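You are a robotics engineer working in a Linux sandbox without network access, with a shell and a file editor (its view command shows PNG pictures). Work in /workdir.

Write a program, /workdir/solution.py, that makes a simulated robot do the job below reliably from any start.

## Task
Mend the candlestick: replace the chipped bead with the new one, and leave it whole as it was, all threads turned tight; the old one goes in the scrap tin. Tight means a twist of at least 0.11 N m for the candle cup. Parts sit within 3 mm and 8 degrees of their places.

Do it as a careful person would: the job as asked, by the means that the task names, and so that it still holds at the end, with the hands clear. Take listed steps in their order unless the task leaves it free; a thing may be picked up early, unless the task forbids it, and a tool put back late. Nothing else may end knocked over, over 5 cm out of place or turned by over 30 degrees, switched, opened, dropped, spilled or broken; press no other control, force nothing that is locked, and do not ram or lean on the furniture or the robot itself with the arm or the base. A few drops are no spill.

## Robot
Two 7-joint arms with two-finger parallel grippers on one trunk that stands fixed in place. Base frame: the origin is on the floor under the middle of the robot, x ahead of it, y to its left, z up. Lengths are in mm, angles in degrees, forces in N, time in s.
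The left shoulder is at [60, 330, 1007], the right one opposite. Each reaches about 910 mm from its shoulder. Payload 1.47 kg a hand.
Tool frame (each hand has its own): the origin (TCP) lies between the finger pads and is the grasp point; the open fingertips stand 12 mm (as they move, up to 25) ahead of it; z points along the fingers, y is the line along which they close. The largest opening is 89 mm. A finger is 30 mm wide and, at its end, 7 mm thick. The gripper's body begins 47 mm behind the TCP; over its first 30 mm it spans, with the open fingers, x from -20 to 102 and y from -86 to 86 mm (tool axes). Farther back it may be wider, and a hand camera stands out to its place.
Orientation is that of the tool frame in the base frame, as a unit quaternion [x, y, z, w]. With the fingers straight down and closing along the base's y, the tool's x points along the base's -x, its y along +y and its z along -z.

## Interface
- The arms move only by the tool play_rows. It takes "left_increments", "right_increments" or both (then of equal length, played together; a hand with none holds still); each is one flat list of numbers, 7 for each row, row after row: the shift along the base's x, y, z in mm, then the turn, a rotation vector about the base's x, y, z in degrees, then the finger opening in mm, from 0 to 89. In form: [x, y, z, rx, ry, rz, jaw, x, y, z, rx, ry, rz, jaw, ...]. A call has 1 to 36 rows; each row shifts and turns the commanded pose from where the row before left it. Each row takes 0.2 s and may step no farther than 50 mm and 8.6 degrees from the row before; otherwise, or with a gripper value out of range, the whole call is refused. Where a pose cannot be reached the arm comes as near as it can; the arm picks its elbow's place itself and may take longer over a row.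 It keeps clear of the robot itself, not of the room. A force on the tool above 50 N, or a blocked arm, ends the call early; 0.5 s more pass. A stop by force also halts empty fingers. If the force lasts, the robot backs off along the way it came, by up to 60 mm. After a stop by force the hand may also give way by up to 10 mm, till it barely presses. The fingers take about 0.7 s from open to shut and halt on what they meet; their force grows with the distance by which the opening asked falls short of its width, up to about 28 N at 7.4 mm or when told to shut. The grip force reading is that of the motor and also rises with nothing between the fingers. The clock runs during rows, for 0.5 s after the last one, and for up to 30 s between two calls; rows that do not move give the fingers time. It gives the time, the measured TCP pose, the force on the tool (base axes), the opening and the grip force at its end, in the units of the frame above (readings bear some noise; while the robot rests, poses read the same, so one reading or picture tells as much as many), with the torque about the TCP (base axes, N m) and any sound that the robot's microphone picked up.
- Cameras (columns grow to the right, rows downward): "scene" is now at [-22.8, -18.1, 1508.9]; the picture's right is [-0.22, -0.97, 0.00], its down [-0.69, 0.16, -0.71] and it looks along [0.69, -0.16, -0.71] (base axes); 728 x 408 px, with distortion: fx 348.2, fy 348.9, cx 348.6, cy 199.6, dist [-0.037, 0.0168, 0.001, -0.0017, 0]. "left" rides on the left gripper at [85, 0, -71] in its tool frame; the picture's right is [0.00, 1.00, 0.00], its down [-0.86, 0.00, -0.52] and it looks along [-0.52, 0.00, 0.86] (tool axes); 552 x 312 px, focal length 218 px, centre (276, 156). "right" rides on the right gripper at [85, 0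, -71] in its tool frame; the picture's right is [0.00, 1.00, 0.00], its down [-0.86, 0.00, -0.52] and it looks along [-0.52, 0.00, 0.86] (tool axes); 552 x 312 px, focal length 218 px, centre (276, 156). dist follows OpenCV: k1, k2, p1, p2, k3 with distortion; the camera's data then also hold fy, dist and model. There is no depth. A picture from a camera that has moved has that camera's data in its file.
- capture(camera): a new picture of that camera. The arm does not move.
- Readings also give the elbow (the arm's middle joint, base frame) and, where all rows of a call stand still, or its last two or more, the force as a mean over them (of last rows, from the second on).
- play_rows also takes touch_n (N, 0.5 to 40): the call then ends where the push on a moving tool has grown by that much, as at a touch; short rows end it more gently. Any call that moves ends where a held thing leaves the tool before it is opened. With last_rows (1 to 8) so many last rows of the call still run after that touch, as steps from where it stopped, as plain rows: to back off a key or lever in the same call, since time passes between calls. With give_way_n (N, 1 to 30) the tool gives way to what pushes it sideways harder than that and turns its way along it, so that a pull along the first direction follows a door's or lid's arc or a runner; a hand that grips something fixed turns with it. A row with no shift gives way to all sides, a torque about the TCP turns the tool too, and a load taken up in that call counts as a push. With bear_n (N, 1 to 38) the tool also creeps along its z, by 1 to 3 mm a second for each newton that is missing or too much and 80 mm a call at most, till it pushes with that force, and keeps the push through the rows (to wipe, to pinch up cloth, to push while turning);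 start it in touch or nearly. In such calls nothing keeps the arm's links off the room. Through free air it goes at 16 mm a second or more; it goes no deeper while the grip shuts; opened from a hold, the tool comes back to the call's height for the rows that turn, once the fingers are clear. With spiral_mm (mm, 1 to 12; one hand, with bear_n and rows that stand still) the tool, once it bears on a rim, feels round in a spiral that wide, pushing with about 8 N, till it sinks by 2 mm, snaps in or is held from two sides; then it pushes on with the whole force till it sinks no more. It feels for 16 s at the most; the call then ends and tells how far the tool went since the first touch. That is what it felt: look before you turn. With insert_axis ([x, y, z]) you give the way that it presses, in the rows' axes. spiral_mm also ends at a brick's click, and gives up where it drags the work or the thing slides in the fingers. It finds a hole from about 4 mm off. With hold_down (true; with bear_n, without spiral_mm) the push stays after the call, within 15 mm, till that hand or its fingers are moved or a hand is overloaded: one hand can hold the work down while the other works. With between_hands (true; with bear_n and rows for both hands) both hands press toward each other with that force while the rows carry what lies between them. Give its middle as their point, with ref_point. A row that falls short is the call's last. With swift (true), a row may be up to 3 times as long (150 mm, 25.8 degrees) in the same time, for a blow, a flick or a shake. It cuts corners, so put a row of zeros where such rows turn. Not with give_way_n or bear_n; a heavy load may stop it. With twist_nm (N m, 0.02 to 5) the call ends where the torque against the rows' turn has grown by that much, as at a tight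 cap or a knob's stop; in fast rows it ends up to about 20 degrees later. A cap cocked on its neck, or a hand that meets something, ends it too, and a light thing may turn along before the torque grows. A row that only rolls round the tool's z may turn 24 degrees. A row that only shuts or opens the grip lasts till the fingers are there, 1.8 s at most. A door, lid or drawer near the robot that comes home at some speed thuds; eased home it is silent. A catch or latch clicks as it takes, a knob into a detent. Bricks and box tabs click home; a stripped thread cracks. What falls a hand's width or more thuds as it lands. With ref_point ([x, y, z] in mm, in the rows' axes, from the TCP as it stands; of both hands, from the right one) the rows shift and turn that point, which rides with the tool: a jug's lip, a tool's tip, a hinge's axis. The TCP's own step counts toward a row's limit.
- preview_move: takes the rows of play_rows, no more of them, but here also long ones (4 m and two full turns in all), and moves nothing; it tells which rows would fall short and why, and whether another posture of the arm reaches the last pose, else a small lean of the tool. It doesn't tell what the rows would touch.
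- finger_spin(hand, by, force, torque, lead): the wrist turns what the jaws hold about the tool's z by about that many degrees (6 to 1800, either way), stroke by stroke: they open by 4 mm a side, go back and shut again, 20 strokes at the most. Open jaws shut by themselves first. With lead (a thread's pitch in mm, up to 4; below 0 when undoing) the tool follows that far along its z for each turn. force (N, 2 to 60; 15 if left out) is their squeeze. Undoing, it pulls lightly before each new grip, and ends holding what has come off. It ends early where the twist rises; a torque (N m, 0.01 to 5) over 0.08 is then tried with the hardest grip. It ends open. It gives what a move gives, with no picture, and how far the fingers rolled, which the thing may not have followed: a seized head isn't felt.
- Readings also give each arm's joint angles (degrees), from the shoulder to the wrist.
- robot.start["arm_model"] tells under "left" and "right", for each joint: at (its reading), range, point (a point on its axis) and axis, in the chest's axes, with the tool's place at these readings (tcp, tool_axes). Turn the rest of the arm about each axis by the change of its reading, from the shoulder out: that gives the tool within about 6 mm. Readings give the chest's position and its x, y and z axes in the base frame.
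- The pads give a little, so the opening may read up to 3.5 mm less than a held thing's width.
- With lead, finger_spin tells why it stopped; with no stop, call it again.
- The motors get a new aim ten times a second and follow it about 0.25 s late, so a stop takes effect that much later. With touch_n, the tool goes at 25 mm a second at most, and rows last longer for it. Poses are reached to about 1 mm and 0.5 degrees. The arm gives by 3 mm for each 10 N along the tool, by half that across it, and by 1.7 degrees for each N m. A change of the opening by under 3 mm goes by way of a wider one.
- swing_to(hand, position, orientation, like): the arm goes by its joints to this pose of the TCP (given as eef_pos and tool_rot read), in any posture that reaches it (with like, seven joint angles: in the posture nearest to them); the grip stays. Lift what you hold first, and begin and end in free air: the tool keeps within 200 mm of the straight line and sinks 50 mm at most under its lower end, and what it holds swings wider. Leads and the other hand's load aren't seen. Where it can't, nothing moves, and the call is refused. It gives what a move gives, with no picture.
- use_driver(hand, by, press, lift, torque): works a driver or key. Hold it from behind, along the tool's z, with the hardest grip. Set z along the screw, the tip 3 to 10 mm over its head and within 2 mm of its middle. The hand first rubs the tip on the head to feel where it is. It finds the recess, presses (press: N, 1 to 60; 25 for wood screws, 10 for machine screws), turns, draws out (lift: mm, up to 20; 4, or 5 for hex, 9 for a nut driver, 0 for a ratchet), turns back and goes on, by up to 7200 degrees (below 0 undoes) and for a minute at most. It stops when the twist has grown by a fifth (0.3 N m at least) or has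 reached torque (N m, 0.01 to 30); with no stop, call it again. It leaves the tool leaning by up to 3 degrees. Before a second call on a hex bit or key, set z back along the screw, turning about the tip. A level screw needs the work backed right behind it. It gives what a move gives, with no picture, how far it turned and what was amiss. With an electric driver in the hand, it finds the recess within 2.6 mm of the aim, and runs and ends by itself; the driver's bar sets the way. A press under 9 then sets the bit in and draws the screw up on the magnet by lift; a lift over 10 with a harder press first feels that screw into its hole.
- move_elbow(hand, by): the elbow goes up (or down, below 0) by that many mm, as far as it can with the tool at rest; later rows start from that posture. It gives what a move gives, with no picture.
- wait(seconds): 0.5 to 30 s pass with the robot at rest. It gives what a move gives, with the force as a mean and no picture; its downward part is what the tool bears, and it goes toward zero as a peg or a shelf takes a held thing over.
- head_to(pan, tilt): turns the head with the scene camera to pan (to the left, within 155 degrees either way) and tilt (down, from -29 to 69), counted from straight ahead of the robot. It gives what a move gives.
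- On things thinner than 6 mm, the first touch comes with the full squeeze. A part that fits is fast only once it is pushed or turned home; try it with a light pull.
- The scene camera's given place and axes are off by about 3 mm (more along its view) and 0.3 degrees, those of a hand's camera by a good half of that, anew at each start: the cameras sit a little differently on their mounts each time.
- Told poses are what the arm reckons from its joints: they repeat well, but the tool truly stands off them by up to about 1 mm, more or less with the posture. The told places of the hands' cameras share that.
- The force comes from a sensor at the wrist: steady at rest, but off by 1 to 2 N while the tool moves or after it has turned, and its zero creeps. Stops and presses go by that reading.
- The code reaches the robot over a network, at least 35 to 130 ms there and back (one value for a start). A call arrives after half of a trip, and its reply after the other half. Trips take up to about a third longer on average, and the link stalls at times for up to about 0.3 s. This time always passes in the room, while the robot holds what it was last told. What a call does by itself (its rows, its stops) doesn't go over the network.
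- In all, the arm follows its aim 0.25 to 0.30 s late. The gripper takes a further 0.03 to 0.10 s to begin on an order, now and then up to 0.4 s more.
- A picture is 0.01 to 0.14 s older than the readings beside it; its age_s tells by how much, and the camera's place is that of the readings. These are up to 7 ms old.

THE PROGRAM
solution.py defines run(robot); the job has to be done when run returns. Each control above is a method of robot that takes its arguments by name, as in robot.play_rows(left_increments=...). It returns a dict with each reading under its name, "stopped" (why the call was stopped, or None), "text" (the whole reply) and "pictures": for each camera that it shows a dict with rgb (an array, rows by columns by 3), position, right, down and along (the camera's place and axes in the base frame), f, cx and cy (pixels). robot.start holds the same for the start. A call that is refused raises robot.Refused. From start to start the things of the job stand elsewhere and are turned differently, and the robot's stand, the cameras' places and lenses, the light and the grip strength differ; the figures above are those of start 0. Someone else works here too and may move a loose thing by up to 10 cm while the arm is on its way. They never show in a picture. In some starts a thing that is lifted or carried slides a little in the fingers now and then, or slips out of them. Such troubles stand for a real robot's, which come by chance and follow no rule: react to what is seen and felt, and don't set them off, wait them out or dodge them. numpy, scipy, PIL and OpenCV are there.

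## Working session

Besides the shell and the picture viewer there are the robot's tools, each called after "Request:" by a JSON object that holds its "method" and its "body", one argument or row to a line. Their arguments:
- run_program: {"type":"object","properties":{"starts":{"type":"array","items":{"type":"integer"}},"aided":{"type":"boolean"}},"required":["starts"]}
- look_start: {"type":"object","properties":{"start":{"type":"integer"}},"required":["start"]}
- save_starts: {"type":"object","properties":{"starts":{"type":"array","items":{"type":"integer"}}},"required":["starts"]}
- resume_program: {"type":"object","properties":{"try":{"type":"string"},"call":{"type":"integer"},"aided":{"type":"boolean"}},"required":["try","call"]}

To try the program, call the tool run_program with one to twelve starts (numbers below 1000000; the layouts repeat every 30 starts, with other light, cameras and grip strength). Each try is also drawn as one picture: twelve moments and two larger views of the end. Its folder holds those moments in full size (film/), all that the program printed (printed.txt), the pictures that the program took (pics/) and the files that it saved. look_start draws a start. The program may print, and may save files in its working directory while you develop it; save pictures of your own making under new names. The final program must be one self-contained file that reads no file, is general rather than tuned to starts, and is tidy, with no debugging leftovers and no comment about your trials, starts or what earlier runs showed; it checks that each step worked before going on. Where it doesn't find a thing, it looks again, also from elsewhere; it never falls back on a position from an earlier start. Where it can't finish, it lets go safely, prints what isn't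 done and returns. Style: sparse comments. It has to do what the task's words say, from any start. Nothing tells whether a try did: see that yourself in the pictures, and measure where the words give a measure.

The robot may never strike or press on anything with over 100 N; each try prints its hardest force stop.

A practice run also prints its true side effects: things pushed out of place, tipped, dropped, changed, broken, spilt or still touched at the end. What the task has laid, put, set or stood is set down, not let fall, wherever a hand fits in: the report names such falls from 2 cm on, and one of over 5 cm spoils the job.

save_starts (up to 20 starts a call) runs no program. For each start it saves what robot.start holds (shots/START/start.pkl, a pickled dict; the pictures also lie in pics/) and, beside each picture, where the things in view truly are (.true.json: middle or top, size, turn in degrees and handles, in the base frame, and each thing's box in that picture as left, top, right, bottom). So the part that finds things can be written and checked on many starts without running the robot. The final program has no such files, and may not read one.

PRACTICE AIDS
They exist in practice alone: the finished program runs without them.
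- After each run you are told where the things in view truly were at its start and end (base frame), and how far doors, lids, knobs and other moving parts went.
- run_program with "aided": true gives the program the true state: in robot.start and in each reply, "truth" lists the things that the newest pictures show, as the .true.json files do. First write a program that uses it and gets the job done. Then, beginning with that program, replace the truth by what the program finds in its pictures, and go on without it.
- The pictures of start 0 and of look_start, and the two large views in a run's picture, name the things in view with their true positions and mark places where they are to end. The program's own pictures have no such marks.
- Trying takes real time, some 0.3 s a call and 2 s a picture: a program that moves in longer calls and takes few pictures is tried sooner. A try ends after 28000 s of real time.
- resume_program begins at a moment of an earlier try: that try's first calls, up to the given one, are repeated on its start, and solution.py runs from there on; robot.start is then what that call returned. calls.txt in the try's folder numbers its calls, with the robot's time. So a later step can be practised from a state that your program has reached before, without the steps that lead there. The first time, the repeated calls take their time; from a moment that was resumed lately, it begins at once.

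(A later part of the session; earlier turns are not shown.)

View /workdir/runs/043_start242/film.png

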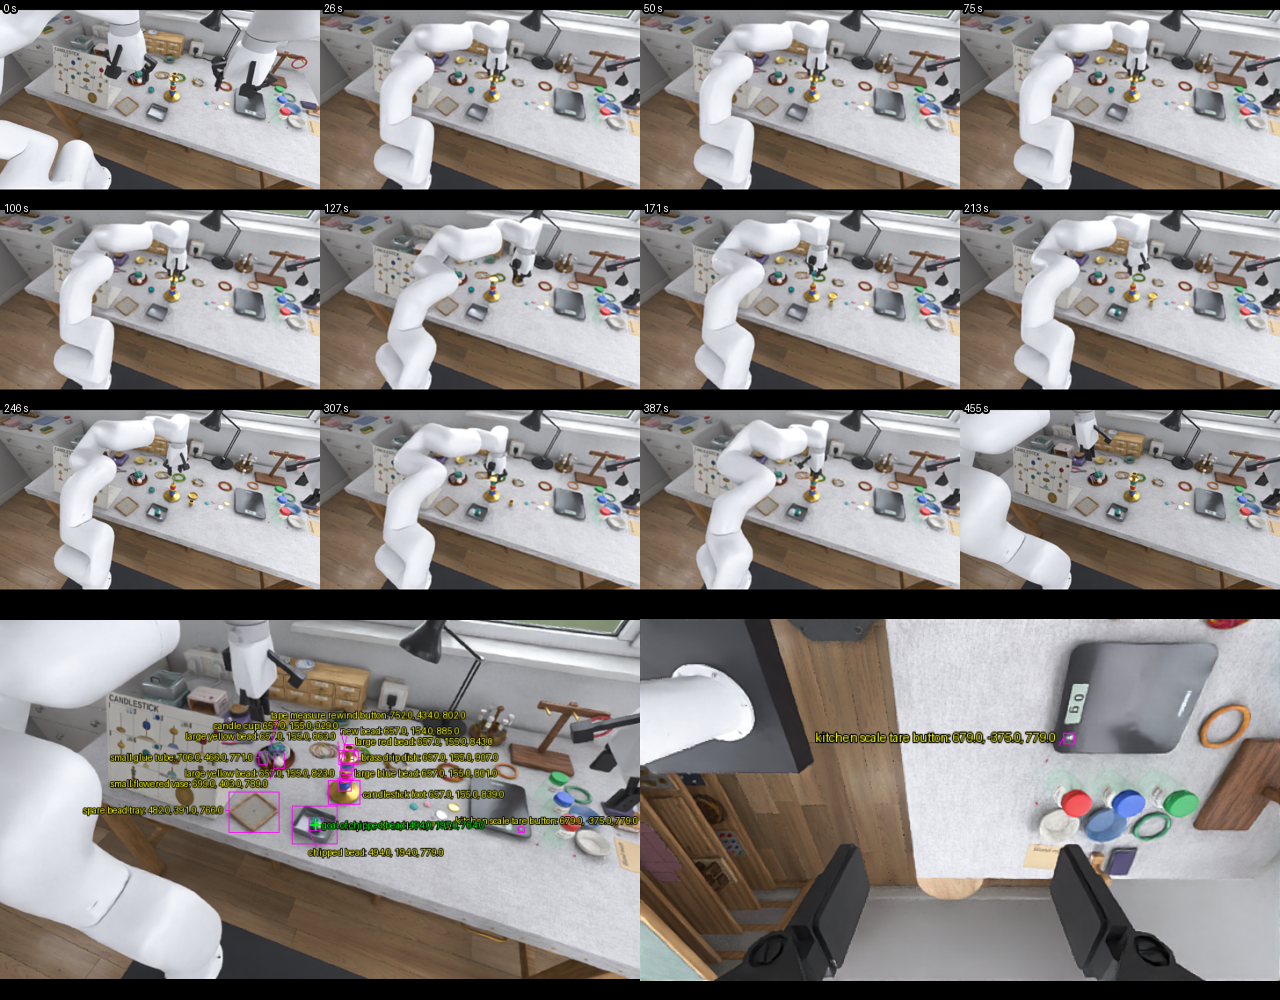

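```bash
cd /workdir && cat src/50_job.py
```

```text
class Job:
    """The steps of the repair."""

    SWING = 150
    TWIST = 0.21
    PATIENCE = 15
    YAWS = range(0, 360, 15)

    def __init__(self, robot):
        self.rig, self.world = Rig(robot), World()
        self.hands = list(self.rig.hands.values())
        self.main, self.free_strokes, self.failed_grasps = None, 0, []
        self.views = [self.rig.view(camera, picture) for camera, picture in robot.start["pictures"].items()]
        for view in self.views:
            self.world.bench.add(view)
        self.surveyed = self.measured = self.scrapped = self.tight = self.crooked = self.upset = self.done = False

    # Moving about

    def other(self, hand):
        return next(other for other in self.hands if other is not hand)

    def travel(self, hand, goal, jaw=None):
        """Go up, then across over whatever is in the way while the fingers take their opening, and down."""
        other = self.other(hand)
        aside = other.rest.moved([0, other.sign * max(other.sign * (goal.pos - other.rest.pos)[1] + 280, 0), 0])
        if goal.pos[2] < hand.rest.pos[2] and (other.sign * (aside.pos - other.pos)[1] > 30
                                               or other.pos[2] < aside.pos[2] - 30):
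            self.travel(other, aside)
        start, level = hand.pose, hand.level
        if apart(start.pos, goal.pos) > 30:
            level = self.world.clear_level(hand.between(start, goal, 20), max(hand.width, jaw or 0), level)
        if start.pos[2] < level - 5:
            hand.go(*(hand.within_reach(start.raised_to(z)) for z in (min(start.pos[2] + 50, level), level)))
        hand.jaw = jaw or hand.jaw
        hand.go(*[hand.within_reach(goal.raised_to(level))] * int(goal.pos[2] < level - 5), goal)

    def hover(self, hand, pose, jaw=None):
        self.travel(hand, hand.within_reach(pose.raised_to(hand.level)), jaw)
        hand.raise_elbow()
        return self.look(hand)

    def best_pose(self, hand, poses, risk):
        """The least awkward of some poses, as (cost, pose)."""
        rated = [(risk(pose) + 1.5 * abs(pose.pitch) + 0.05 * abs(hand.roll(pose)), pose) for pose in poses
                 if abs(hand.roll(pose)) < 166 and hand.reaches(pose, 3)]
        best = (np.inf, None)
        for cost, pose in sorted(rated, key=lambda pair: pair[0]):
            forearm = hand.forearm(pose) if cost < best[0] else None
            if forearm is not None:
                cost += 8 * max(105 - self.world.bench.room(forearm), 0)
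                best = min(best, (cost, pose), key=lambda pair: pair[0])
        return best

    def rod_pose(self, pitch):
        """The main hand's pose for work at the rod with that pitch, or None."""
        place, bearing = self.world.on_rod(ROD_TOP), self.main.bearing(self.world.stick)
        poses = [Pose(place, bearing + yaw, pitch) for yaw in self.YAWS]
        return self.best_pose(self.main, poses, lambda pose: 0)[1]

    def suits_rod(self, part, pitch):
        return abs(pitch) < 2 if part is self.world.cup else self.rod_pose(pitch) is not None

    # Finding things

    def look(self, hand=None):
        view = self.rig.look(hand.side if hand else "scene")
        self.world.bench.add(view)
        return hand.past_load(view) if hand else view

    def head_views(self):
        """Scene views, first as the head stands and then with it turned this way and that."""
        yield self.look()
        pan, tilt = self.rig.robot.start["head pan, tilt"]
        for aim in ((0, 40), (25, 45), (-25, 45), (pan, tilt)):
            self.rig.call("head_to", pan=aim[0], tilt=aim[1])
            yield self.look()

    def find_stick(self, views):
        for view in self.head_views():
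            place = find_candlestick(views + [view])
            if place is not None:
                self.world.stick = place
                return view
        raise Trouble("the candlestick is not in sight")

    def find_tin(self, views, near, radius):
        place, yaw, score = find_tin(views, grid_around(near, radius))
        if score > 0.4:
            self.world.tin, self.world.tin_yaw = place, yaw
        return score > 0.4

    def survey(self):
        world = self.world
        for hand in self.hands:
            hand.swing(hand.rest)
        self.views.append(self.find_stick([]))
        world.bench.find_edge()
        self.main = self.main or min(self.hands, key=lambda hand: apart(hand.shoulder, world.stick))
        if not (self.find_tin(self.views, world.stick, 450)
                or any(self.find_tin([view], world.stick, 600) for view in self.head_views())):
            raise Trouble("the scrap tin is not in sight")
        self.surveyed = True

    def follow_stick(self, view, slack=0.0):
        """Tell whether the view shows the candlestick near its last place, and note a shift beyond the slack."""
        fit = Fit([view], self.world.stack(), self.world.stick, self.world.lean)
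        found = fit.score > 0.45
        if found and apart(fit.pos, self.world.stick) > slack:
            self.world.stick = fit.pos
        return found

    def reach_stick(self, roll, jaw=None):
        """Bring the main hand over the candlestick, following it if it has been moved."""
        hand = self.main
        for _ in range(4):
            place = self.world.stick
            view = self.hover(hand, Pose(place, hand.bearing(place) + roll), jaw)
            if not self.follow_stick(view):
                self.find_stick([view])
            elif apart(place, self.world.stick) < 10:
                return view
        raise Trouble("the candlestick could not be made out")

    def circle_stick(self):
        """Views of the candlestick from three sides."""
        hand = self.main
        views = [self.reach_stick(120, 55)]
        for roll in (0, -120):
            hand.spin_to(roll, hand.within_reach(Pose(self.world.on_rod(CARRY), 0)).pos)
            views.append(self.look(hand))
        return views

    def measure(self):
        """Find the rod's axis and the seat of the main hand's camera."""
        hand, world = self.main, self.world
        views = self.circle_stick()
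        fit = Fit(views, world.stack(world.dish, world.cup), world.stick, tilt=(0.4, 0.4), calibrate=True)
        if fit.score < 0.45:
            raise Trouble("the candlestick could not be measured")
        world.stick, world.lean, hand.camera = fit.pos, fit.axis, views[0].mount
        world.new.place = next(iter(world.sightings(world.new, self.views + views)), None)
        world.new.seen = world.new.place is not None
        self.views, self.measured = [], True

    def seek(self, part):
        """Look for a part that is not where it was left: on the rod first, then ever farther around."""
        world = self.world
        views = self.circle_stick()
        if part.seat > max([other.seat for other in world.fitted], default=0) and self.spot_on_rod(part, views):
            return
        tried, close = [], world.on_foot(part, views) if part is world.dish else []
        for views in self.wider_views(views):
            for place in close + world.sightings(part, views):
                if all(apart(place, old) > 25 for old in tried):
                    tried.append(place)
                    if self.examine(part, place):
                        return
                    break
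        raise Trouble(f"the {part.name} is not in sight")

    def spot_on_rod(self, part, views):
        """Tell whether a part has slid down to its seat or hangs on the rod's tip, and note which."""
        world = self.world
        fit = max((Fit(views, part.shape, world.on_rod(z), shift=(loose, loose, 4), tilt=(loose ** 2, loose ** 2))
                   for z, loose in ((TABLE + part.seat, 1.2), (ROD_TOP + part.half - 7, 4))), key=lambda fit: fit.score)
        part.seen = fit.score > 0.4 and apart(fit.pos, world.stick) < 9
        if part.seen and fit.pos[2] < TABLE + part.seat + 9 and (part.shape is BEAD or angle(fit.axis, UP) < 10):
            world.fitted.append(part)
            part.place, part.axis = None, UP
        elif part.seen:
            part.place, part.axis = fit.pos, fit.axis
        return part.seen

    def wider_views(self, views):
        yield views + [self.look()]
        for hand in self.hands:
            self.travel(hand, hand.rest)
        views = views + [self.look(hand) for hand in self.hands]
        for view in self.head_views():
            yield views + [view]

    def examine(self, part, place):
        """Look at a place from two sides; tell whether the part lies there, and note how."""
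        views, yaws, last = [], self.YAWS, part.place
        part.place, part.axis = place, UP
        for _ in range(2):
            hand, pose = self.choose_grasp(part, self.main, yaws, 60)
            if pose is None:
                break
            self.travel(hand, hand.within_reach(pose.raised_to(self.world.clear_level([pose], 70, 0))), 70)
            views.append(self.world.unblocked(self.look(hand), part))
            yaws = [yaw for yaw in yaws if abs(wrap(yaw - pose.yaw)) > 50]
        score, fit = part.lying(views, place) if views else (0, None)
        part.seen = score > 0.4
        part.place, part.axis = (fit.pos, fit.axis) if part.seen else (last, UP)
        if angle(part.axis, UP) < 8:
            part.axis = UP
        return part.seen

    def respot(self, part, views):
        """Fit a loose part in the newest views; tell whether it still lies where it was thought to."""
        views = [self.world.unblocked(view, part) for view in views]
        resting = TABLE + part.standing(part.axis)
        fit = Fit(views[-1:], part.shape, part.place, part.axis, (20, 20, 3))
        if fit.score > 0.35 and apart(fit.pos, part.place) < 12:
            fit = Fit(views, part.shape, part.place, part.axis, (20, 20, 4 if len(views) > 1 else 0))
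            if fit.pos[2] < resting + 2.5:
                fit = Fit(views, part.shape, at_height(fit.pos, resting), part.axis, reach=5)
            part.place = fit.pos
            return True
        for place in self.world.sightings(part, views[-1:]):
            fit = Fit(views[-1:], part.shape, place)
            if fit.score > 0.7 and apart(fit.pos, part.place) < 130:
                part.place = fit.pos
                return False
        part.seen = False
        raise Trouble(f"the {part.name} is not where it was")

    # Handling loose parts

    def choose_grasp(self, part, favoured, yaws=YAWS, above=0):
        """The hand and pose that take a loose part best; one that lies is taken so that it can be stood up."""
        pitches = (-24, -12, 0, 12, 24) + (() if part is self.world.dish else (36, 45, 58))
        tilt = angle(part.axis, UP)
        if 35 < tilt < 145:
            yaws = [heading(part.axis) + end + off for end in (0, 180) for off in (0, -15, 15, 75, 90, 105)]
        crowding, detour = self.world.risk(part.width + 16, part), 80 + 60 * part.shifts
        direct = [pitch for pitch in pitches if above or self.suits_rod(part, pitch)]

        def risk(pose):
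            failures = sum(apart(pose.pos, failed.pos) < 20 and abs(pose.rot[:, 1] @ failed.rot[:, 1]) > 0.8
                           for failed in self.failed_grasps)
            cost = crowding(pose) + self.world.poor_sight(pose) + 200 * failures
            if tilt < 35:
                return cost + detour * (pose.pitch not in direct)
            if part.endwise(pose.rot):
                return cost + 200
            off = abs(wrap(pose.yaw - heading(part.axis))) * (tilt < 145)
            return cost + 8 * pose.pitch + 2 * (min(off, 180 - off) if part.shape is BEAD else off)

        poses = [part.grasp(part.place, yaw, pitch, part.axis).moved(above * UP)
                 for yaw in yaws for pitch in pitches + (-32,) * (tilt > 35)]
        options = [(*self.best_pose(hand, poses, risk), hand) for hand in self.hands]
        _, pose, hand = min(options, key=lambda option: option[0] + detour * (option[2] is not favoured))
        return hand, pose

    def close_in(self, hand, part, pose):
        """Come down around a part in stages; tell whether it stayed put and within reach all the while."""
        def goal():
            return part.grasp(part.place, pose.yaw, pose.pitch, part.axis)

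        views = [self.hover(hand, pose, part.breadth(pose.rot) + 16)]
        if not (self.respot(part, views) and hand.reaches(goal(), 0)):
            return False
        hand.go(goal().moved(45 * UP))
        views.append(self.look(hand))
        if not (self.respot(part, views) and hand.reaches(goal(), -2)):
            return False
        if hand.slide(goal().pos - hand.pos, 5, touch_n=4) and hand.feel(goal().pos[2]):
            if hand.pos[2] > goal().pos[2] + 6:
                raise Trouble(f"something is in the way at the {part.name}")
            hand.slide(2 * UP, 2)
        views.append(self.look(hand))
        if not self.respot(part, views):
            return False
        hand.settle(at_height(goal().pos, hand.pos[2]))
        return True

    def clasp(self, hand, part, place):
        hand.grip(0)
        if abs(hand.width - part.breadth(hand.rot)) > 4:
            hand.grip(max(hand.width, part.width) + 14)
            part.seen = part in self.world.fitted
            raise Trouble(f"the fingers did not close on the {part.name}")
        part.held = (place - hand.pos) @ hand.rot * (1, 0, 1)
        part.held_axis = unit(part.axis @ hand.rot * ((0, 1, 0) if part.endwise(hand.rot) else (1, 0, 1)))
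        if part.shape is BEAD and not -70 < part.pitch < 110:
            part.held_axis = -part.held_axis

    def pick(self, part, favoured):
        for _ in range(4):
            hand, pose = self.choose_grasp(part, favoured)
            if pose is None:
                part.seen = False
                raise Trouble(f"the {part.name} is out of reach")
            self.failed_grasps.append(pose)
            if self.close_in(hand, part, pose):
                self.clasp(hand, part, part.place)
                self.failed_grasps.clear()
                hand.part, part.place = part, None
                return hand
        raise Trouble(f"the {part.name} could not be picked up")

    def choose_spot(self, hand, part, pitch, then, lean):
        """A bare place for the part, as (cost, pose), where the next hand can take it with no more than that lean."""
        crowding, stress = self.world.risk(part.width + 16), 1 if then is hand else 1.5
        best, reachable = (np.inf, None), 0
        for spot, cost in self.world.free_spots(part):
            place = spot + part.half * UP
            if cost > best[0] or reachable > 60:
                break
            if not then.reaches(part.grasp(place, then.bearing(place), lean), 9):
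                continue
            putting, pose = self.best_pose(hand, [part.grasp(place, yaw, pitch) for yaw in self.YAWS], crowding)
            reachable += pose is not None
            if cost + putting < best[0]:
                grasps = [part.grasp(place, yaw, tilt) for yaw in self.YAWS for tilt in {0, lean}]
                taking, _ = self.best_pose(then, grasps, lambda grasp: crowding(grasp) + self.world.poor_sight(grasp))
                best = min(best, (cost + max(putting, stress * taking), pose), key=lambda option: option[0])
        return best

    def set_down(self, hand, pose, floor, above):
        """Lower the held part onto a floor, by feel for the last stretch, and let go."""
        part = hand.part
        axis = pose.rot @ part.held_axis
        z = floor + part.standing(axis) - (pose.rot @ part.held)[2]
        hand.go(Pose(at_height(pose.pos, z + above), pose.yaw, pose.pitch))
        if not (hand.feel(z + 5, 4) or hand.feel(z - 40)) or hand.pos[2] > z + 16:
            raise Trouble(f"the {part.name} did not come to rest")
        part.place = at_height(hand.pos + hand.rot @ part.held, TABLE + part.half)
        part.axis, part.seen = UP, angle(axis, UP) < 10 and angle(part.axis, UP) < 10
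        hand.release()

    def park(self, hand, then=None):
        part, then = hand.part, then or self.main
        pitch = float(np.clip(part.pitch, -24, 60))
        wanted = -24 if part.pitch > 70 else 0 if part is self.world.cup else 24
        for tilt, lean in ((0, wanted), (8, 12), (-10, 24)):
            pose = self.choose_spot(hand, part, pitch + tilt, then, lean)[1]
            if pose is not None:
                part.shifts += 1
                self.hover(hand, pose)
                return self.set_down(hand, pose, TABLE, 22)
        raise Trouble(f"there is no room to put down the {part.name}")

    def take(self, part):
        """Pick up a part; tell whether the main hand now holds it fit for the rod, or has only shifted it."""
        hand = self.pick(part, self.main)
        if hand is self.main and angle(part.axis, UP) < 1 and self.suits_rod(part, part.pitch):
            return True
        self.park(hand)
        return False

    def tin_pose(self, hand):
        world, part = self.world, self.world.old
        poses = [part.holding(world.tin + (4 + part.half) * UP, world.tin_yaw + yaw, pitch)
                 for yaw in self.YAWS for pitch in (0, 12, 24, 36)]
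        return self.best_pose(hand, poses, world.risk(part.width + 14))[1]

    def check_tin(self, views):
        world, part = self.world, self.world.old
        self.find_tin(views, world.tin, 130)
        inside = [place for place in world.sightings(part, views) if world.in_tin(place)]
        self.scrapped = part.seen = bool(inside)
        if not inside:
            raise Trouble("the chipped bead is not in the scrap tin")
        part.place = inside[0]

    def scrap(self):
        world, part = self.world, self.world.old
        if not self.main.part and world.in_tin(part.place):
            self.scrapped = True
            return
        able = [hand for hand in self.hands if self.tin_pose(hand)]
        hand = self.main if self.main.part else self.pick(part, (able + [self.main])[0])
        for _ in range(4):
            tin, pose = world.tin, self.tin_pose(hand)
            if pose is None:
                return self.park(hand, self.other(hand))
            view = self.hover(hand, pose)
            if not (self.find_tin([view], tin, 130) or self.find_tin([view, self.look()], tin, 260)):
                self.surveyed = False
                raise Trouble("the scrap tin is not in sight")
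            if apart(tin, world.tin) < 15:
                self.set_down(hand, pose.moved(world.tin - tin), TABLE + 4, 38)
                return self.check_tin([self.hover(hand, pose)])
        raise Trouble("the scrap tin could not be made out")

    # Work at the rod

    def threaded(self):
        """Tell by a light pull whether the held cup is on the thread."""
        return self.main.feel(self.main.pos[2] + 7, 1)

    def surround(self, part, roll, pitch=0.0):
        """Lower the open fingers around a part on the rod."""
        hand = self.main
        self.reach_stick(roll, part.width + 24)
        goal = part.grasp(self.world.on_rod(TABLE + part.seat), hand.pose.yaw, pitch)
        if pitch:
            hand.go(goal.raised_to(CARRY))
        if hand.slide(goal.pos - hand.pos, 5, touch_n=5) and hand.feel(goal.pos[2]):
            raise Trouble(f"something is in the way at the {part.name}")
        hand.settle(goal.pos)

    def grip_cup(self, roll):
        """Roll the open fingers back around the cup, centre them on it anew, and shut them."""
        hand, world, cup = self.main, self.world, self.world.cup
        z = TABLE + cup.seat + 3
        hand.spin_to(roll, at_height(hand.pos, z + cup.depth))
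        self.follow_stick(self.look(hand), 2.5)
        hand.settle(world.on_rod(z) + cup.depth * UP)
        self.clasp(hand, cup, world.on_rod(z))

    def unscrew(self):
        hand = self.main
        self.surround(self.world.cup, -self.SWING)
        self.tight = self.crooked = False
        may_be_loose = self.free_strokes > 0
        for stroke in [0] * may_be_loose + [2 * self.SWING] * 12:
            self.grip_cup(-self.SWING)
            hand.spin(stroke, PITCH * stroke / 360 * UP)
            if not self.threaded():
                return
            self.free_strokes += stroke > 0
            hand.release(20)
        raise Trouble("the candle cup does not come off")

    def lift_off(self, hand):
        """Draw the held part up off the rod, or leave it there if it sticks."""
        if hand.feel(ROD_TOP + hand.part.half + 28, 4, 7, give_way_n=1):
            part = hand.lose()
            hand.release()
            raise Trouble(f"the {part.name} sticks on the rod")

    def take_off(self):
        hand, world = self.main, self.world
        part, pitch = world.fitted[-1], 0
        if part is world.cup:
            self.unscrew()
        else:
            if part is world.dish and self.choose_spot(hand, part, 0, hand, 0)[0] > 250:
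                pitch = 20
            self.surround(part, 0, pitch)
            self.clasp(hand, part, world.on_rod(TABLE + part.seat))
        hand.part = world.fitted.pop()
        self.lift_off(hand)
        if part is not world.old:
            self.park(hand)

    def find_rod(self, part, roll):
        """Dab the held part on the rod's tip, here and there, until the tip sinks into its hole."""
        hand = self.main
        self.reach_stick(roll)
        pose = part.holding(self.world.on_rod(ROD_TOP + part.half), hand.pose.yaw, part.pitch)
        across = 1.5 * Pose(pose.pos, pose.yaw).rot[:, :2]
        offsets = sorted(((x + y / 2, 0.87 * y) for x in range(-4, 5) for y in range(-2, 3)),
                         key=lambda offset: np.hypot(offset[0], 1.2 * offset[1]))
        places = [pose.pos + across @ offset for offset in offsets[:25]]
        rim, touches = pose.pos[2], []
        while places and len(touches) < 30:
            place, above = places.pop(0), 2.5 if touches else 12
            hand.go(hand.pose.raised_to(rim + above), Pose(at_height(place, rim + above), pose.yaw, pose.pitch), step=8)
            hand.slide(-(above + 7.5) * UP, 1.2, touch_n=4)
            touches.append((hand.pos[2], place))
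            rim = max(rim, hand.pos[2])
            if hand.pos[2] < rim - 2:
                return
            deepest = min(range(len(touches)), key=lambda index: touches[index][0])
            if touches[deepest][0] < rim - 2:
                places.insert(0, touches[deepest][1])
                touches[deepest] = (rim, places[0])
        raise Trouble(f"the {part.name} does not go onto the rod")

    def slip_on(self, part):
        hand = self.main
        self.find_rod(part, hand.roll(self.rod_pose(part.pitch)))
        seat = TABLE + part.seat - (hand.rot @ part.held)[2]
        entry = hand.pos
        rests = hand.feel(seat + 3, 4, 8, give_way_n=1) or hand.feel(seat - 14, 1.5, 5)
        if not rests or hand.pos[2] > seat + 12 or apart(hand.pos, entry) > 6:
            raise Trouble(f"the {part.name} does not slide down the rod")
        hand.release()
        self.world.fitted.append(part)

    def start_cup(self):
        hand, world = self.main, self.world
        self.find_rod(world.cup, self.SWING)
        hand.spin(-2 * self.SWING, about=world.on_rod(ROD_TOP), step=15, bear_n=5, twist_nm=0.15)
        if not self.threaded():
            raise Trouble("the candle cup did not catch the thread")
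        self.free_strokes -= 1
        hand.release(20)
        world.fitted.append(world.cup)

    def tighten(self):
        """Run the cup down, then twist it slowly, pressing so that the foot stays put, until it turns no farther."""
        hand, world, stopped = self.main, self.world, False
        if norm(hand.pos - world.on_rod(TABLE + world.cup.seat + 19)) > 6:
            self.surround(world.cup, self.SWING)
        while self.free_strokes > 0:
            self.grip_cup(self.SWING)
            binds = hand.spin(-2 * self.SWING, -PITCH * self.SWING / 180 * UP, step=18, twist_nm=self.TWIST)
            self.free_strokes = 0 if binds else self.free_strokes - 1
            hand.release(20)
        for _ in range(16):
            self.grip_cup(40)
            again, stopped = stopped, hand.spin(-80, step=3, bear_n=8, give_way_n=1, twist_nm=self.TWIST)
            self.tight = again and stopped and hand.roll(hand.pose) > 22
            if not (stopped or self.threaded()):
                hand.part = world.fitted.pop()
                raise Trouble("the candle cup is not on the thread")
            hand.release(20)
            if self.tight:
                return
        raise Trouble("the candle cup does not come tight")

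    def inspect(self):
        """Feel whether the cup's rim is down at its height, and see that the chipped bead is still in the tin."""
        hand, world = self.main, self.world
        rim = TABLE + world.cup.seat + world.cup.half + tip_ahead(20)
        self.travel(hand, Pose(world.on_rod(rim + 14), hand.pose.yaw))
        hand.grip(20)
        touched = hand.feel(rim - 5)
        self.crooked = not touched or hand.pos[2] > rim + 2.8
        hand.slide(15 * UP, 8)
        if self.crooked:
            raise Trouble("the candle cup does not sit right")
        self.travel(hand, hand.rest)
        self.check_tin([self.look()])
        self.done = True

    def advance(self):
        """Do the next step that is still to do."""
        world = self.world
        missing = [part for part in world.parts if not part.seen]
        hanging = [part for part in world.loose() if part.place[2] > ROD_TOP - 40]
        if self.upset:
            self.empty_hands()
        elif not self.surveyed:
            self.survey()
        elif not self.measured:
            self.measure()
        elif missing:
            self.seek(missing[0])
        elif hanging:
            self.put_away(self.pick(hanging[0], self.main))
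        elif world.old in world.fitted or self.crooked:
            self.take_off()
        elif not self.scrapped:
            self.scrap()
        elif len(world.fitted) < 3:
            part = (world.new, world.dish, world.cup)[len(world.fitted)]
            if self.take(part):
                self.start_cup() if part is world.cup else self.slip_on(part)
        elif not self.tight:
            self.tighten()
        else:
            self.inspect()

    def put_away(self, hand):
        """Put the held part on the bench, to be looked at afresh."""
        part = hand.part
        if apart(hand.pos, self.world.stick) < 25 and hand.pos[2] < ROD_TOP + part.half + 25:
            self.lift_off(hand)
        self.park(hand)
        part.seen = False

    def empty_hands(self):
        for hand in self.hands:
            if hand.part:
                self.put_away(hand)
            elif hand.jaw == 0:
                hand.release()
        self.upset = False

    def withdraw(self, hand):
        """Lower what is still held until it rests, let go, and get clear."""
        if hand.part and hand.feel(TABLE + 15, 4):
            hand.release()
        self.travel(hand, hand.rest)

    def left_undone(self):
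        world = self.world
        steps = {"the chipped bead is not in the scrap tin": self.scrapped,
                 **{f"the {part.name} is not on the rod": part in world.fitted for part in world.parts[1:]},
                 "the candle cup is not screwed tight": self.tight and not self.crooked}
        return [text for text, done in steps.items() if not done] or ["the last check is missing"]


def run(robot):
    job, setbacks = Job(robot), 0
    for _ in range(90):
        try:
            job.advance()
        except (Trouble, robot.Refused) as trouble:
            print(f"Setback: {trouble}.")
            job.upset, setbacks = True, setbacks + 1
        if job.done:
            return
        if setbacks >= Job.PATIENCE + 2 or (setbacks >= Job.PATIENCE and not job.upset):
            break
    print(f"Not done: {'; '.join(job.left_undone())}.")
    for hand in job.hands:
        try:
            job.withdraw(hand)
        except (Trouble, robot.Refused) as trouble:
            print(f"The {hand.side} hand could not withdraw: {trouble}.")
```

```bash
cd /workdir && ls runs/044_start250 runs/044_start250/film; ls runs/044_start250/pics | grep png | tr '\n' ' '; cat runs/044_start250/printed.txt; cut -c1-170 runs/044_start250/calls.txt | tail -100
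```

```text
runs/044_start250:
calls.txt
film
film.png
pics
printed.txt
solution.py

runs/044_start250/film:
00_0s.png
01_25s.png
02_44s.png
03_68s.png
04_92s.png
05_118s.png
06_142s.png
07_180s.png
08_229s.png
09_288s.png
10_338s.png
11_395s.png
000_left.png 000_right.png 000_scene.png 003_scene.png 006_left.png 008_left.png 010_left.png 014_left.png 018_left.png 027_left.png 036_left.png 045_left.png 054_left.png 063_left.png 073_left.png 082_left.png 090_left.png 100_left.png 108_left.png 118_left.png 125_left.png 135_left.png 138_left.png 140_left.png 142_left.png 148_left.png 158_left.png 160_left.png 162_left.png 167_left.png 179_left.png 182_left.png 184_left.png 188_left.png 202_left.png 208_left.png 214_left.png 221_left.png 226_left.png 233_left.png 239_left.png 248_left.png 255_left.png 269_scene.png 132 224.6 s capture
133 227.2 s play_rows
134 227.2 s capture
135 229.2 s play_rows
136 231.4 s play_rows
137 235.0 s play_rows
138 235.1 s capture
139 236.8 s play_rows
140 240.5 s play_rows
141 241.5 s play_rows
142 243.9 s play_rows
143 245.1 s play_rows
144 247.0 s play_rows
145 248.5 s play_rows
146 249.5 s play_rows
147 250.9 s play_rows
148 252.8 s play_rows
149 252.8 s capture
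150 254.7 s play_rows
151 254.8 s capture
152 257.6 s play_rows
153 257.7 s capture
154 259.2 s play_rows
155 261.4 s play_rows
156 265.0 s play_rows
157 265.1 s capture
158 266.6 s play_rows
159 270.4 s play_rows
160 271.4 s play_rows
161 273.2 s play_rows
162 274.3 s play_rows
163 276.0 s play_rows
164 280.6 s play_rows
165 281.7 s play_rows
166 283.1 s play_rows
167 284.1 s play_rows
168 287.7 s play_rows
169 287.8 s capture
170 288.7 s play_rows
171 289.9 s play_rows
172 293.9 s play_rows
173 294.9 s play_rows
174 298.4 s play_rows
175 298.5 s capture
176 299.8 s play_rows
177 303.8 s play_rows
178 304.8 s play_rows
179 308.2 s play_rows
180 308.3 s capture
181 309.2 s play_rows
182 311.0 s play_rows
183 315.9 s play_rows
184 316.9 s play_rows
185 320.3 s play_rows
186 320.4 s capture
187 322.5 s play_rows
188 326.5 s play_rows
189 327.5 s play_rows
190 330.9 s play_rows
191 331.0 s capture
192 332.1 s play_rows
193 334.1 s play_rows
194 338.2 s play_rows
195 339.2 s play_rows
196 342.6 s play_rows
197 342.7 s capture
198 343.6 s play_rows
199 344.8 s play_rows
200 348.8 s play_rows
201 349.8 s play_rows
202 352.3 s play_rows
203 352.4 s capture
204 353.3 s play_rows
205 354.5 s play_rows
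206 360.6 s play_rows
207 361.6 s play_rows
208 363.2 s play_rows
209 365.0 s play_rows
210 366.4 s play_rows
211 366.5 s capture
212 367.4 s play_rows
213 368.7 s play_rows
214 374.4 s play_rows
215 375.4 s play_rows
216 376.4 s play_rows
217 377.4 s play_rows
218 377.4 s capture
219 378.4 s play_rows
220 379.6 s play_rows
221 380.7 s play_rows
222 381.7 s play_rows
223 382.7 s play_rows
224 383.6 s play_rows
225 384.7 s play_rows
226 387.6 s play_rows
227 389.0 s play_rows
228 390.0 s play_rows
229 391.0 s play_rows
230 394.4 s play_rows
231 394.5 s capture
```

```bash
cd /workdir && cat src/30_robot.py; cat build.sh; cat mo.py; cat pp.py; ls dev
```

```text
class Trouble(Exception):
    """A step did not work."""


class Pose:
    """A tool pose with a level closing line: the camera toward yaw, the fingers swung that way by pitch."""

    def __init__(self, pos, yaw, pitch=0.0):
        self.pos, self.yaw, self.pitch = np.array(pos, float), yaw, pitch
        (cy, cp), (sy, sp) = np.cos(np.radians([yaw, pitch])), np.sin(np.radians([yaw, pitch]))
        self.rot = vec([cy * cp, sy, cy * sp], [sy * cp, -cy, sy * sp], [sp, 0, -cp])

    def moved(self, shift):
        return Pose(self.pos + shift, self.yaw, self.pitch)

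    def raised_to(self, z):
        return self.moved(max(z - self.pos[2], 0) * UP)


def heading(v):
    return float(np.degrees(np.arctan2(v[1], v[0])))


def wrap(degrees):
    return (degrees + 180) % 360 - 180


def tip_ahead(opening):
    return 25 - 13 * (max(opening - 6, 0) / 83) ** 2


def hand_boxes(opening):
    """Fingers, knuckles, body, wrist and camera as boxes in the tool frame."""
    half = opening / 2
    boxes = [((-16, 16), sorted((s * half, s * (half + 8))), (-12, tip_ahead(opening))) for s in (1, -1)]
    boxes += [((-16, 16), sorted((s * half, s * (half + 17))), (-30, tip_ahead(opening) - 15)) for s in (1, -1)]
    boxes += [((-18, 18), sorted((s * half, s * (half + 42))), (-80, -30)) for s in (1, -1)]
    return boxes + [((-25, 35), (-55, 55), (-100, -47)), ((-45, 45), (-45, 45), (-260, -100)),
                    ((30, 102), (-24, 24), (-105, -47))]


def hand_points(opening):
    return np.vstack([box(*(np.linspace(low, high, int((high - low) / 14) + 2) for low, high in spans))
                      for spans in hand_boxes(opening)])


class Chain:
    """Kinematics of one arm in the base frame."""

    def __init__(self, model, chest, chest_axes):
        frame = np.array(chest_axes, float).T
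        self.zero = np.array(model["at"], float)
        self.low, self.high = np.array(model["range"], float).T
        self.points = np.array(model["point"], float) @ frame.T + chest
        self.axes = np.array([unit(a) for a in model["axis"]]) @ frame.T
        self.tcp = frame @ model["tcp"] + chest
        self.rot = frame @ np.array(model["tool_axes"], float).T

    def forward(self, joints):
        turns = Rotation.from_rotvec(self.axes * (joints - self.zero)[:, None], degrees=True).as_matrix()
        rot, shift, points, axes = np.eye(3), np.zeros(3), [], []
        for point, axis, step in zip(self.points, self.axes, turns):
            points.append(rot @ point + shift)
            axes.append(rot @ axis)
            shift, rot = shift + rot @ (point - step @ point), rot @ step
        return rot @ self.tcp + shift, rot @ self.rot, np.array(points), np.array(axes)

    def inverse(self, pos, rot, joints):
        """Joint angles for a pose with the elbow up and some room to every limit, or None."""
        joints, free = np.array(joints, float), [0, 1, 3, 4, 5, 6]
        for _ in range(40):
            now, now_rot, points, axes = self.forward(joints)
            miss = np.append(pos - now, 300 * Rotation.from_matrix(rot @ now_rot.T).as_rotvec())
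            if norm(miss) < 1:
                return joints
            slopes = np.vstack([np.cross(axes, now - points).T, 300 * axes.T])[:, free]
            step = np.degrees(slopes.T @ np.linalg.solve(slopes @ slopes.T + 100 * np.eye(6), miss))
            joints[free] += step * min(1, 20 / np.abs(step).max())
            joints = np.clip(joints, self.low + 12, self.high - 12)
        return None


class Hand:
    """One arm: its readings, its moves and the part that it holds."""

    STRETCH = 644
    STRAIGHT_ELBOW = 24

    def __init__(self, rig, side):
        self.rig, self.side, self.sign = rig, side, SIDES[side]
        self.chain = Chain(rig.state["arm_model"][side], np.array(rig.state["chest position"]), rig.state["chest axes"])
        self.shoulder = self.chain.points[0]
        self.rest = Pose(self.shoulder + [430, 0, 130], -90 * self.sign)
        self.camera = np.zeros(6)
        self.jaw = 89.0
        self.part = None
        self.misses = 0

    def read(self, name):
        return np.array(self.rig.state[f"{self.side}_{name}"], float)

    @property
    def pos(self):
        return self.read("eef_pos")

    @property
    def rot(self):
        return Rotation.from_quat(self.read("tool_rot")).as_matrix()

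    @property
    def pose(self):
        rot = self.rot
        return Pose(self.pos, heading(rot[:, 1]) + 90, float(np.degrees(np.arctan2(rot[2, 0], -rot[2, 2]))))

    @property
    def width(self):
        return float(self.read("grip_width"))

    @property
    def level(self):
        """The height for going across, with room for a load that slides."""
        return CARRY + (12 if self.part else 0)

    def bearing(self, pos):
        return heading(pos - self.shoulder)

    def roll(self, pose):
        """The pose's yaw counted from the middle of the wrist's range."""
        return wrap(pose.yaw - self.bearing(pose.pos))

    def stretch(self, pose):
        z = pose.rot[:, 2]
        out = pose.pos - 247 * z - self.shoulder
        return norm(out - 76 * unit(out - z * (out @ z)))

    def reaches(self, pose, margin):
        return max(self.stretch(pose), self.stretch(pose.moved(45 * UP))) < self.STRETCH - margin

    def posture(self, pose):
        seed = [-self.sign * self.bearing(pose.pos), 25, 0, 85, 0, 70 - pose.pitch, self.sign * self.roll(pose)]
        return self.chain.inverse(pose.pos, pose.rot, seed)

    def forearm(self, pose):
        """Points from elbow to wrist for a pose, or None where the arm cannot take it."""
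        joints = self.posture(pose)
        if joints is None:
            return None
        elbow, wrist = self.chain.forward(joints)[2][[3, 5]]
        return np.linspace(elbow, wrist, 16) if wrist[2] > TABLE + 65 else None

    def raise_elbow(self):
        if abs(self.read("joint angles")[2]) > 30:
            self.rig.call("move_elbow", hand=self.side, by=200)

    def bodies(self, own_camera):
        """Convex pieces of this arm that may hide something from a camera."""
        pos, rot = self.pos, self.rot
        pieces = [pos + box(*b) @ rot.T for b in hand_boxes(self.width)]
        if own_camera:
            return pieces[:6]
        points = self.chain.forward(self.read("joint angles"))[2]
        joints, cube = [points[1], points[3], points[5], pos - 250 * rot[:, 2]], box(*[(-55, 55)] * 3)
        return pieces + [np.vstack([a + cube, b + cube]) for a, b in zip(joints, joints[1:])]

    def past_load(self, view):
        """See how the held part sits, and give the view without it."""
        if not self.part:
            return view
        if abs(self.part.pitch) < 50:
            self.part.follow_slide(view, self.pos, self.rot)
        return view.without(self.part.shape, self.pos + self.rot @ self.part.held,
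                            axes_about(self.rot @ self.part.held_axis))

    def within_reach(self, pose):
        inward = unit(at_height(self.shoulder - pose.pos, 0))
        for _ in range(6):
            pose = pose.moved(max(self.stretch(pose) - self.STRETCH, 0) * inward)
        return pose

    def play(self, rows, **options):
        """Play rows of shifts and turns; tell whether something ended them early."""
        for first in range(0, len(rows), 36):
            flat = [float(v) for row in rows[first:first + 36] for v in (*row, self.jaw)]
            stopped = self.rig.call("play_rows", **{f"{self.side}_increments": flat}, **options)["stopped"]
            if self.part and self.width < self.part.width / 2:
                raise Trouble(f"the {self.lose().name} slipped out of the fingers")
            if stopped and ("blocked" in stopped or "limit" in stopped):
                raise Trouble(f"the {self.side} arm met something")
            if stopped:
                return True
        return False

    def between(self, start, goal, step):
        """Poses on the straight way to the goal, a row apart, with the wrist kept in its range."""
        shift, tilt = goal.pos - start.pos, goal.pitch - start.pitch
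        spin = self.roll(goal) + self.bearing(goal.pos) - self.roll(start) - self.bearing(start.pos)
        count = int(np.ceil(max(norm(shift) / step, np.hypot(spin, tilt) / 7.5, 0.5)))
        return [self.within_reach(Pose(start.pos + share * shift, start.yaw + share * spin, start.pitch + share * tilt))
                for share in np.arange(1, count) / count] + [goal]

    def swing(self, pose):
        """Go to a pose by the joints, ending with the elbow up."""
        joints = self.posture(pose)
        if joints is None:
            raise Trouble(f"the {self.side} arm finds no good posture")
        self.rig.call("swing_to", hand=self.side, position=pose.pos.tolist(),
                      orientation=Rotation.from_matrix(pose.rot).as_quat().tolist(), like=joints.tolist())

    def go(self, *goals, step=36):
        """Move through free air, first leaving a posture in which the arm cannot go on."""
        if self.pos[2] > CARRY - 10 and (self.misses > 1 or self.read("joint angles")[3] < self.STRAIGHT_ELBOW):
            self.swing(self.within_reach(self.pose.moved(40 * UP)))
        rows, last, rot = [], self.pose, self.rot
        for goal in goals:
            for pose in self.between(last, goal, step):
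                rows.append([*(pose.pos - last.pos), *Rotation.from_matrix(pose.rot @ rot.T).as_rotvec(degrees=True)])
                last, rot = pose, pose.rot
        self.play(rows)
        if norm(self.pos - last.pos) > 12 or angle(self.rot[:, 0], rot[:, 0]) > 6:
            self.misses += 1
            raise Trouble(f"the {self.side} hand did not get to its aim")
        self.misses = 0

    def spin(self, degrees, shift=(0, 0, 0), about=None, step=22, **options):
        """Roll the upright tool about the vertical through its fingers or through a point close by."""
        arm = np.zeros(3) if about is None else at_height(self.pos - about, 0)
        count = int(np.ceil(max(abs(degrees) / step, (norm(shift) + norm(arm * np.radians(degrees))) / 0.8, 0.5)))
        path = np.array([turn(UP, share * degrees) @ arm + share * np.array(shift)
                         for share in np.linspace(0, 1, count + 1)])
        return self.play([[*move, 0, 0, degrees / count] for move in np.diff(path, axis=0)], **options)

    def spin_to(self, roll, pos):
        if angle(self.rot[:, 2], -UP) > 1.2:
            self.go(Pose(pos, self.pose.yaw))
        self.spin(roll - self.roll(self.pose), pos - self.pos)

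    def settle(self, pos):
        for slack in (1, 1.4, 1.8):
            if apart(pos, self.pos) > slack or abs(pos[2] - self.pos[2]) > slack + 1:
                self.slide(pos - self.pos, 10)

    def slide(self, shift, step, **options):
        count = int(np.ceil(max(norm(shift) / step, 0.5)))
        return self.play([[*np.divide(shift, count), 0, 0, 0]] * count, **options)

    def feel(self, z, step=1.5, push=3.0, **options):
        """Go up or down to a height; tell whether something resisted twice at the same place."""
        for again in range(6):
            before = self.pos[2]
            if not self.slide((z - before) * UP, step, touch_n=push, **options):
                return False
            if again and abs(self.pos[2] - before) < 1:
                break
            step = min(step, 2)
        return True

    def grip(self, opening):
        self.jaw = float(np.clip(opening, 0, 89))
        self.play([[0] * 6])

    def lose(self):
        part, self.part = self.part, None
        part.place, part.seen = at_height(self.pos, TABLE + part.half), False
        return part

    def release(self, gap=14):
        self.part = None
        self.grip(self.width + gap)


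class Rig:
    """The robot with its newest readings."""

    def __init__(self, robot):
        self.robot, self.state = robot, dict(robot.start)
        self.hands = {side: Hand(self, side) for side in SIDES}

    def call(self, name, **arguments):
        reply = getattr(self.robot, name)(**arguments)
        self.state.update(reply)
        return reply

    def view(self, camera, picture):
        bodies = [body for side, hand in self.hands.items() for body in hand.bodies(side == camera)]
        return View(picture, bodies, self.hands[camera].camera if camera in self.hands else np.zeros(6))

    def look(self, camera):
        return self.view(camera, self.call("capture", camera=camera)["pictures"][camera])


cd /workdir; cat src/*.py $@ dev/trace.py > solution.py; python -m py_compile solution.py
import sys,cv2,numpy as np,pickle,glob
# usage: mo.py cols scale crop(x0,y0,x1,y1 or -) files...
cols=int(sys.argv[1]); sc=float(sys.argv[2]); crop=sys.argv[3]
ims=[]
for f in sys.argv[4:]:
    if f.endswith('.pkl'):
        d=pickle.load(open(f,'rb')); im=np.ascontiguousarray(d['pic']['rgb'][...,::-1])
    else: im=cv2.imread(f)
    hand=im.shape[1]==552
    if crop!='-':
        x0,y0,x1,y1=map(int,crop.split(',')); im=im[y0:y1,x0:x1]
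    if hand: im=np.ascontiguousarray(im[::-1,::-1])
    im=cv2.resize(im,None,fx=sc,fy=sc,interpolation=cv2.INTER_CUBIC if sc>=1 else cv2.INTER_AREA)
    cv2.putText(im,'/'.join(f.split('/')[1:]).replace('pics/','')[-30:],(3,12),0,0.4,(0,0,255),1)
    ims.append(im)
H=max(i.shape[0] for i in ims);W=max(i.shape[1] for i in ims)
ims=[cv2.copyMakeBorder(i,0,H-i.shape[0],0,W-i.shape[1],0) for i in ims]
while len(ims)%cols: ims.append(np.zeros_like(ims[0]))
cv2.imwrite('v/m.png',np.vstack([np.hstack(ims[i:i+cols]) for i in range(0,len(ims),cols)]))
import json,glob,re,sys,numpy as np
P={int(re.findall(r'(\d+)_[a-z]+\.json',f)[0]):f for f in glob.glob(f'runs/{sys.argv[1]}/pics/*.json') if 'true' not in f}
for n in sorted(P):
    if int(sys.argv[2])<=n<=int(sys.argv[3]):
        d=json.load(open(P[n]))
        r,dn,a=(np.array(d[k]) for k in('right','down','along'))
        x=-0.86*dn-0.52*a; z=-0.52*dn+0.86*a
        p=np.array(d['position'])-85*x+71*z
        print(n,f' {P[n][-10:-5]} {p.round()} yaw {np.degrees(np.arctan2(r[1],r[0]))+90:.0f} pitch {np.degrees(np.arctan2(x[2],-z[2])):.0f}')
calib.py
e1.py
e10.py
e2.py
e3.py
e4.py
e5.py
e6.py
e7.py
e8.py
e9.py
inject.py
kin.py
lib0.py
peek.py
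probe.py
probe2.py
tools.py
trace.py
vis0.py
```

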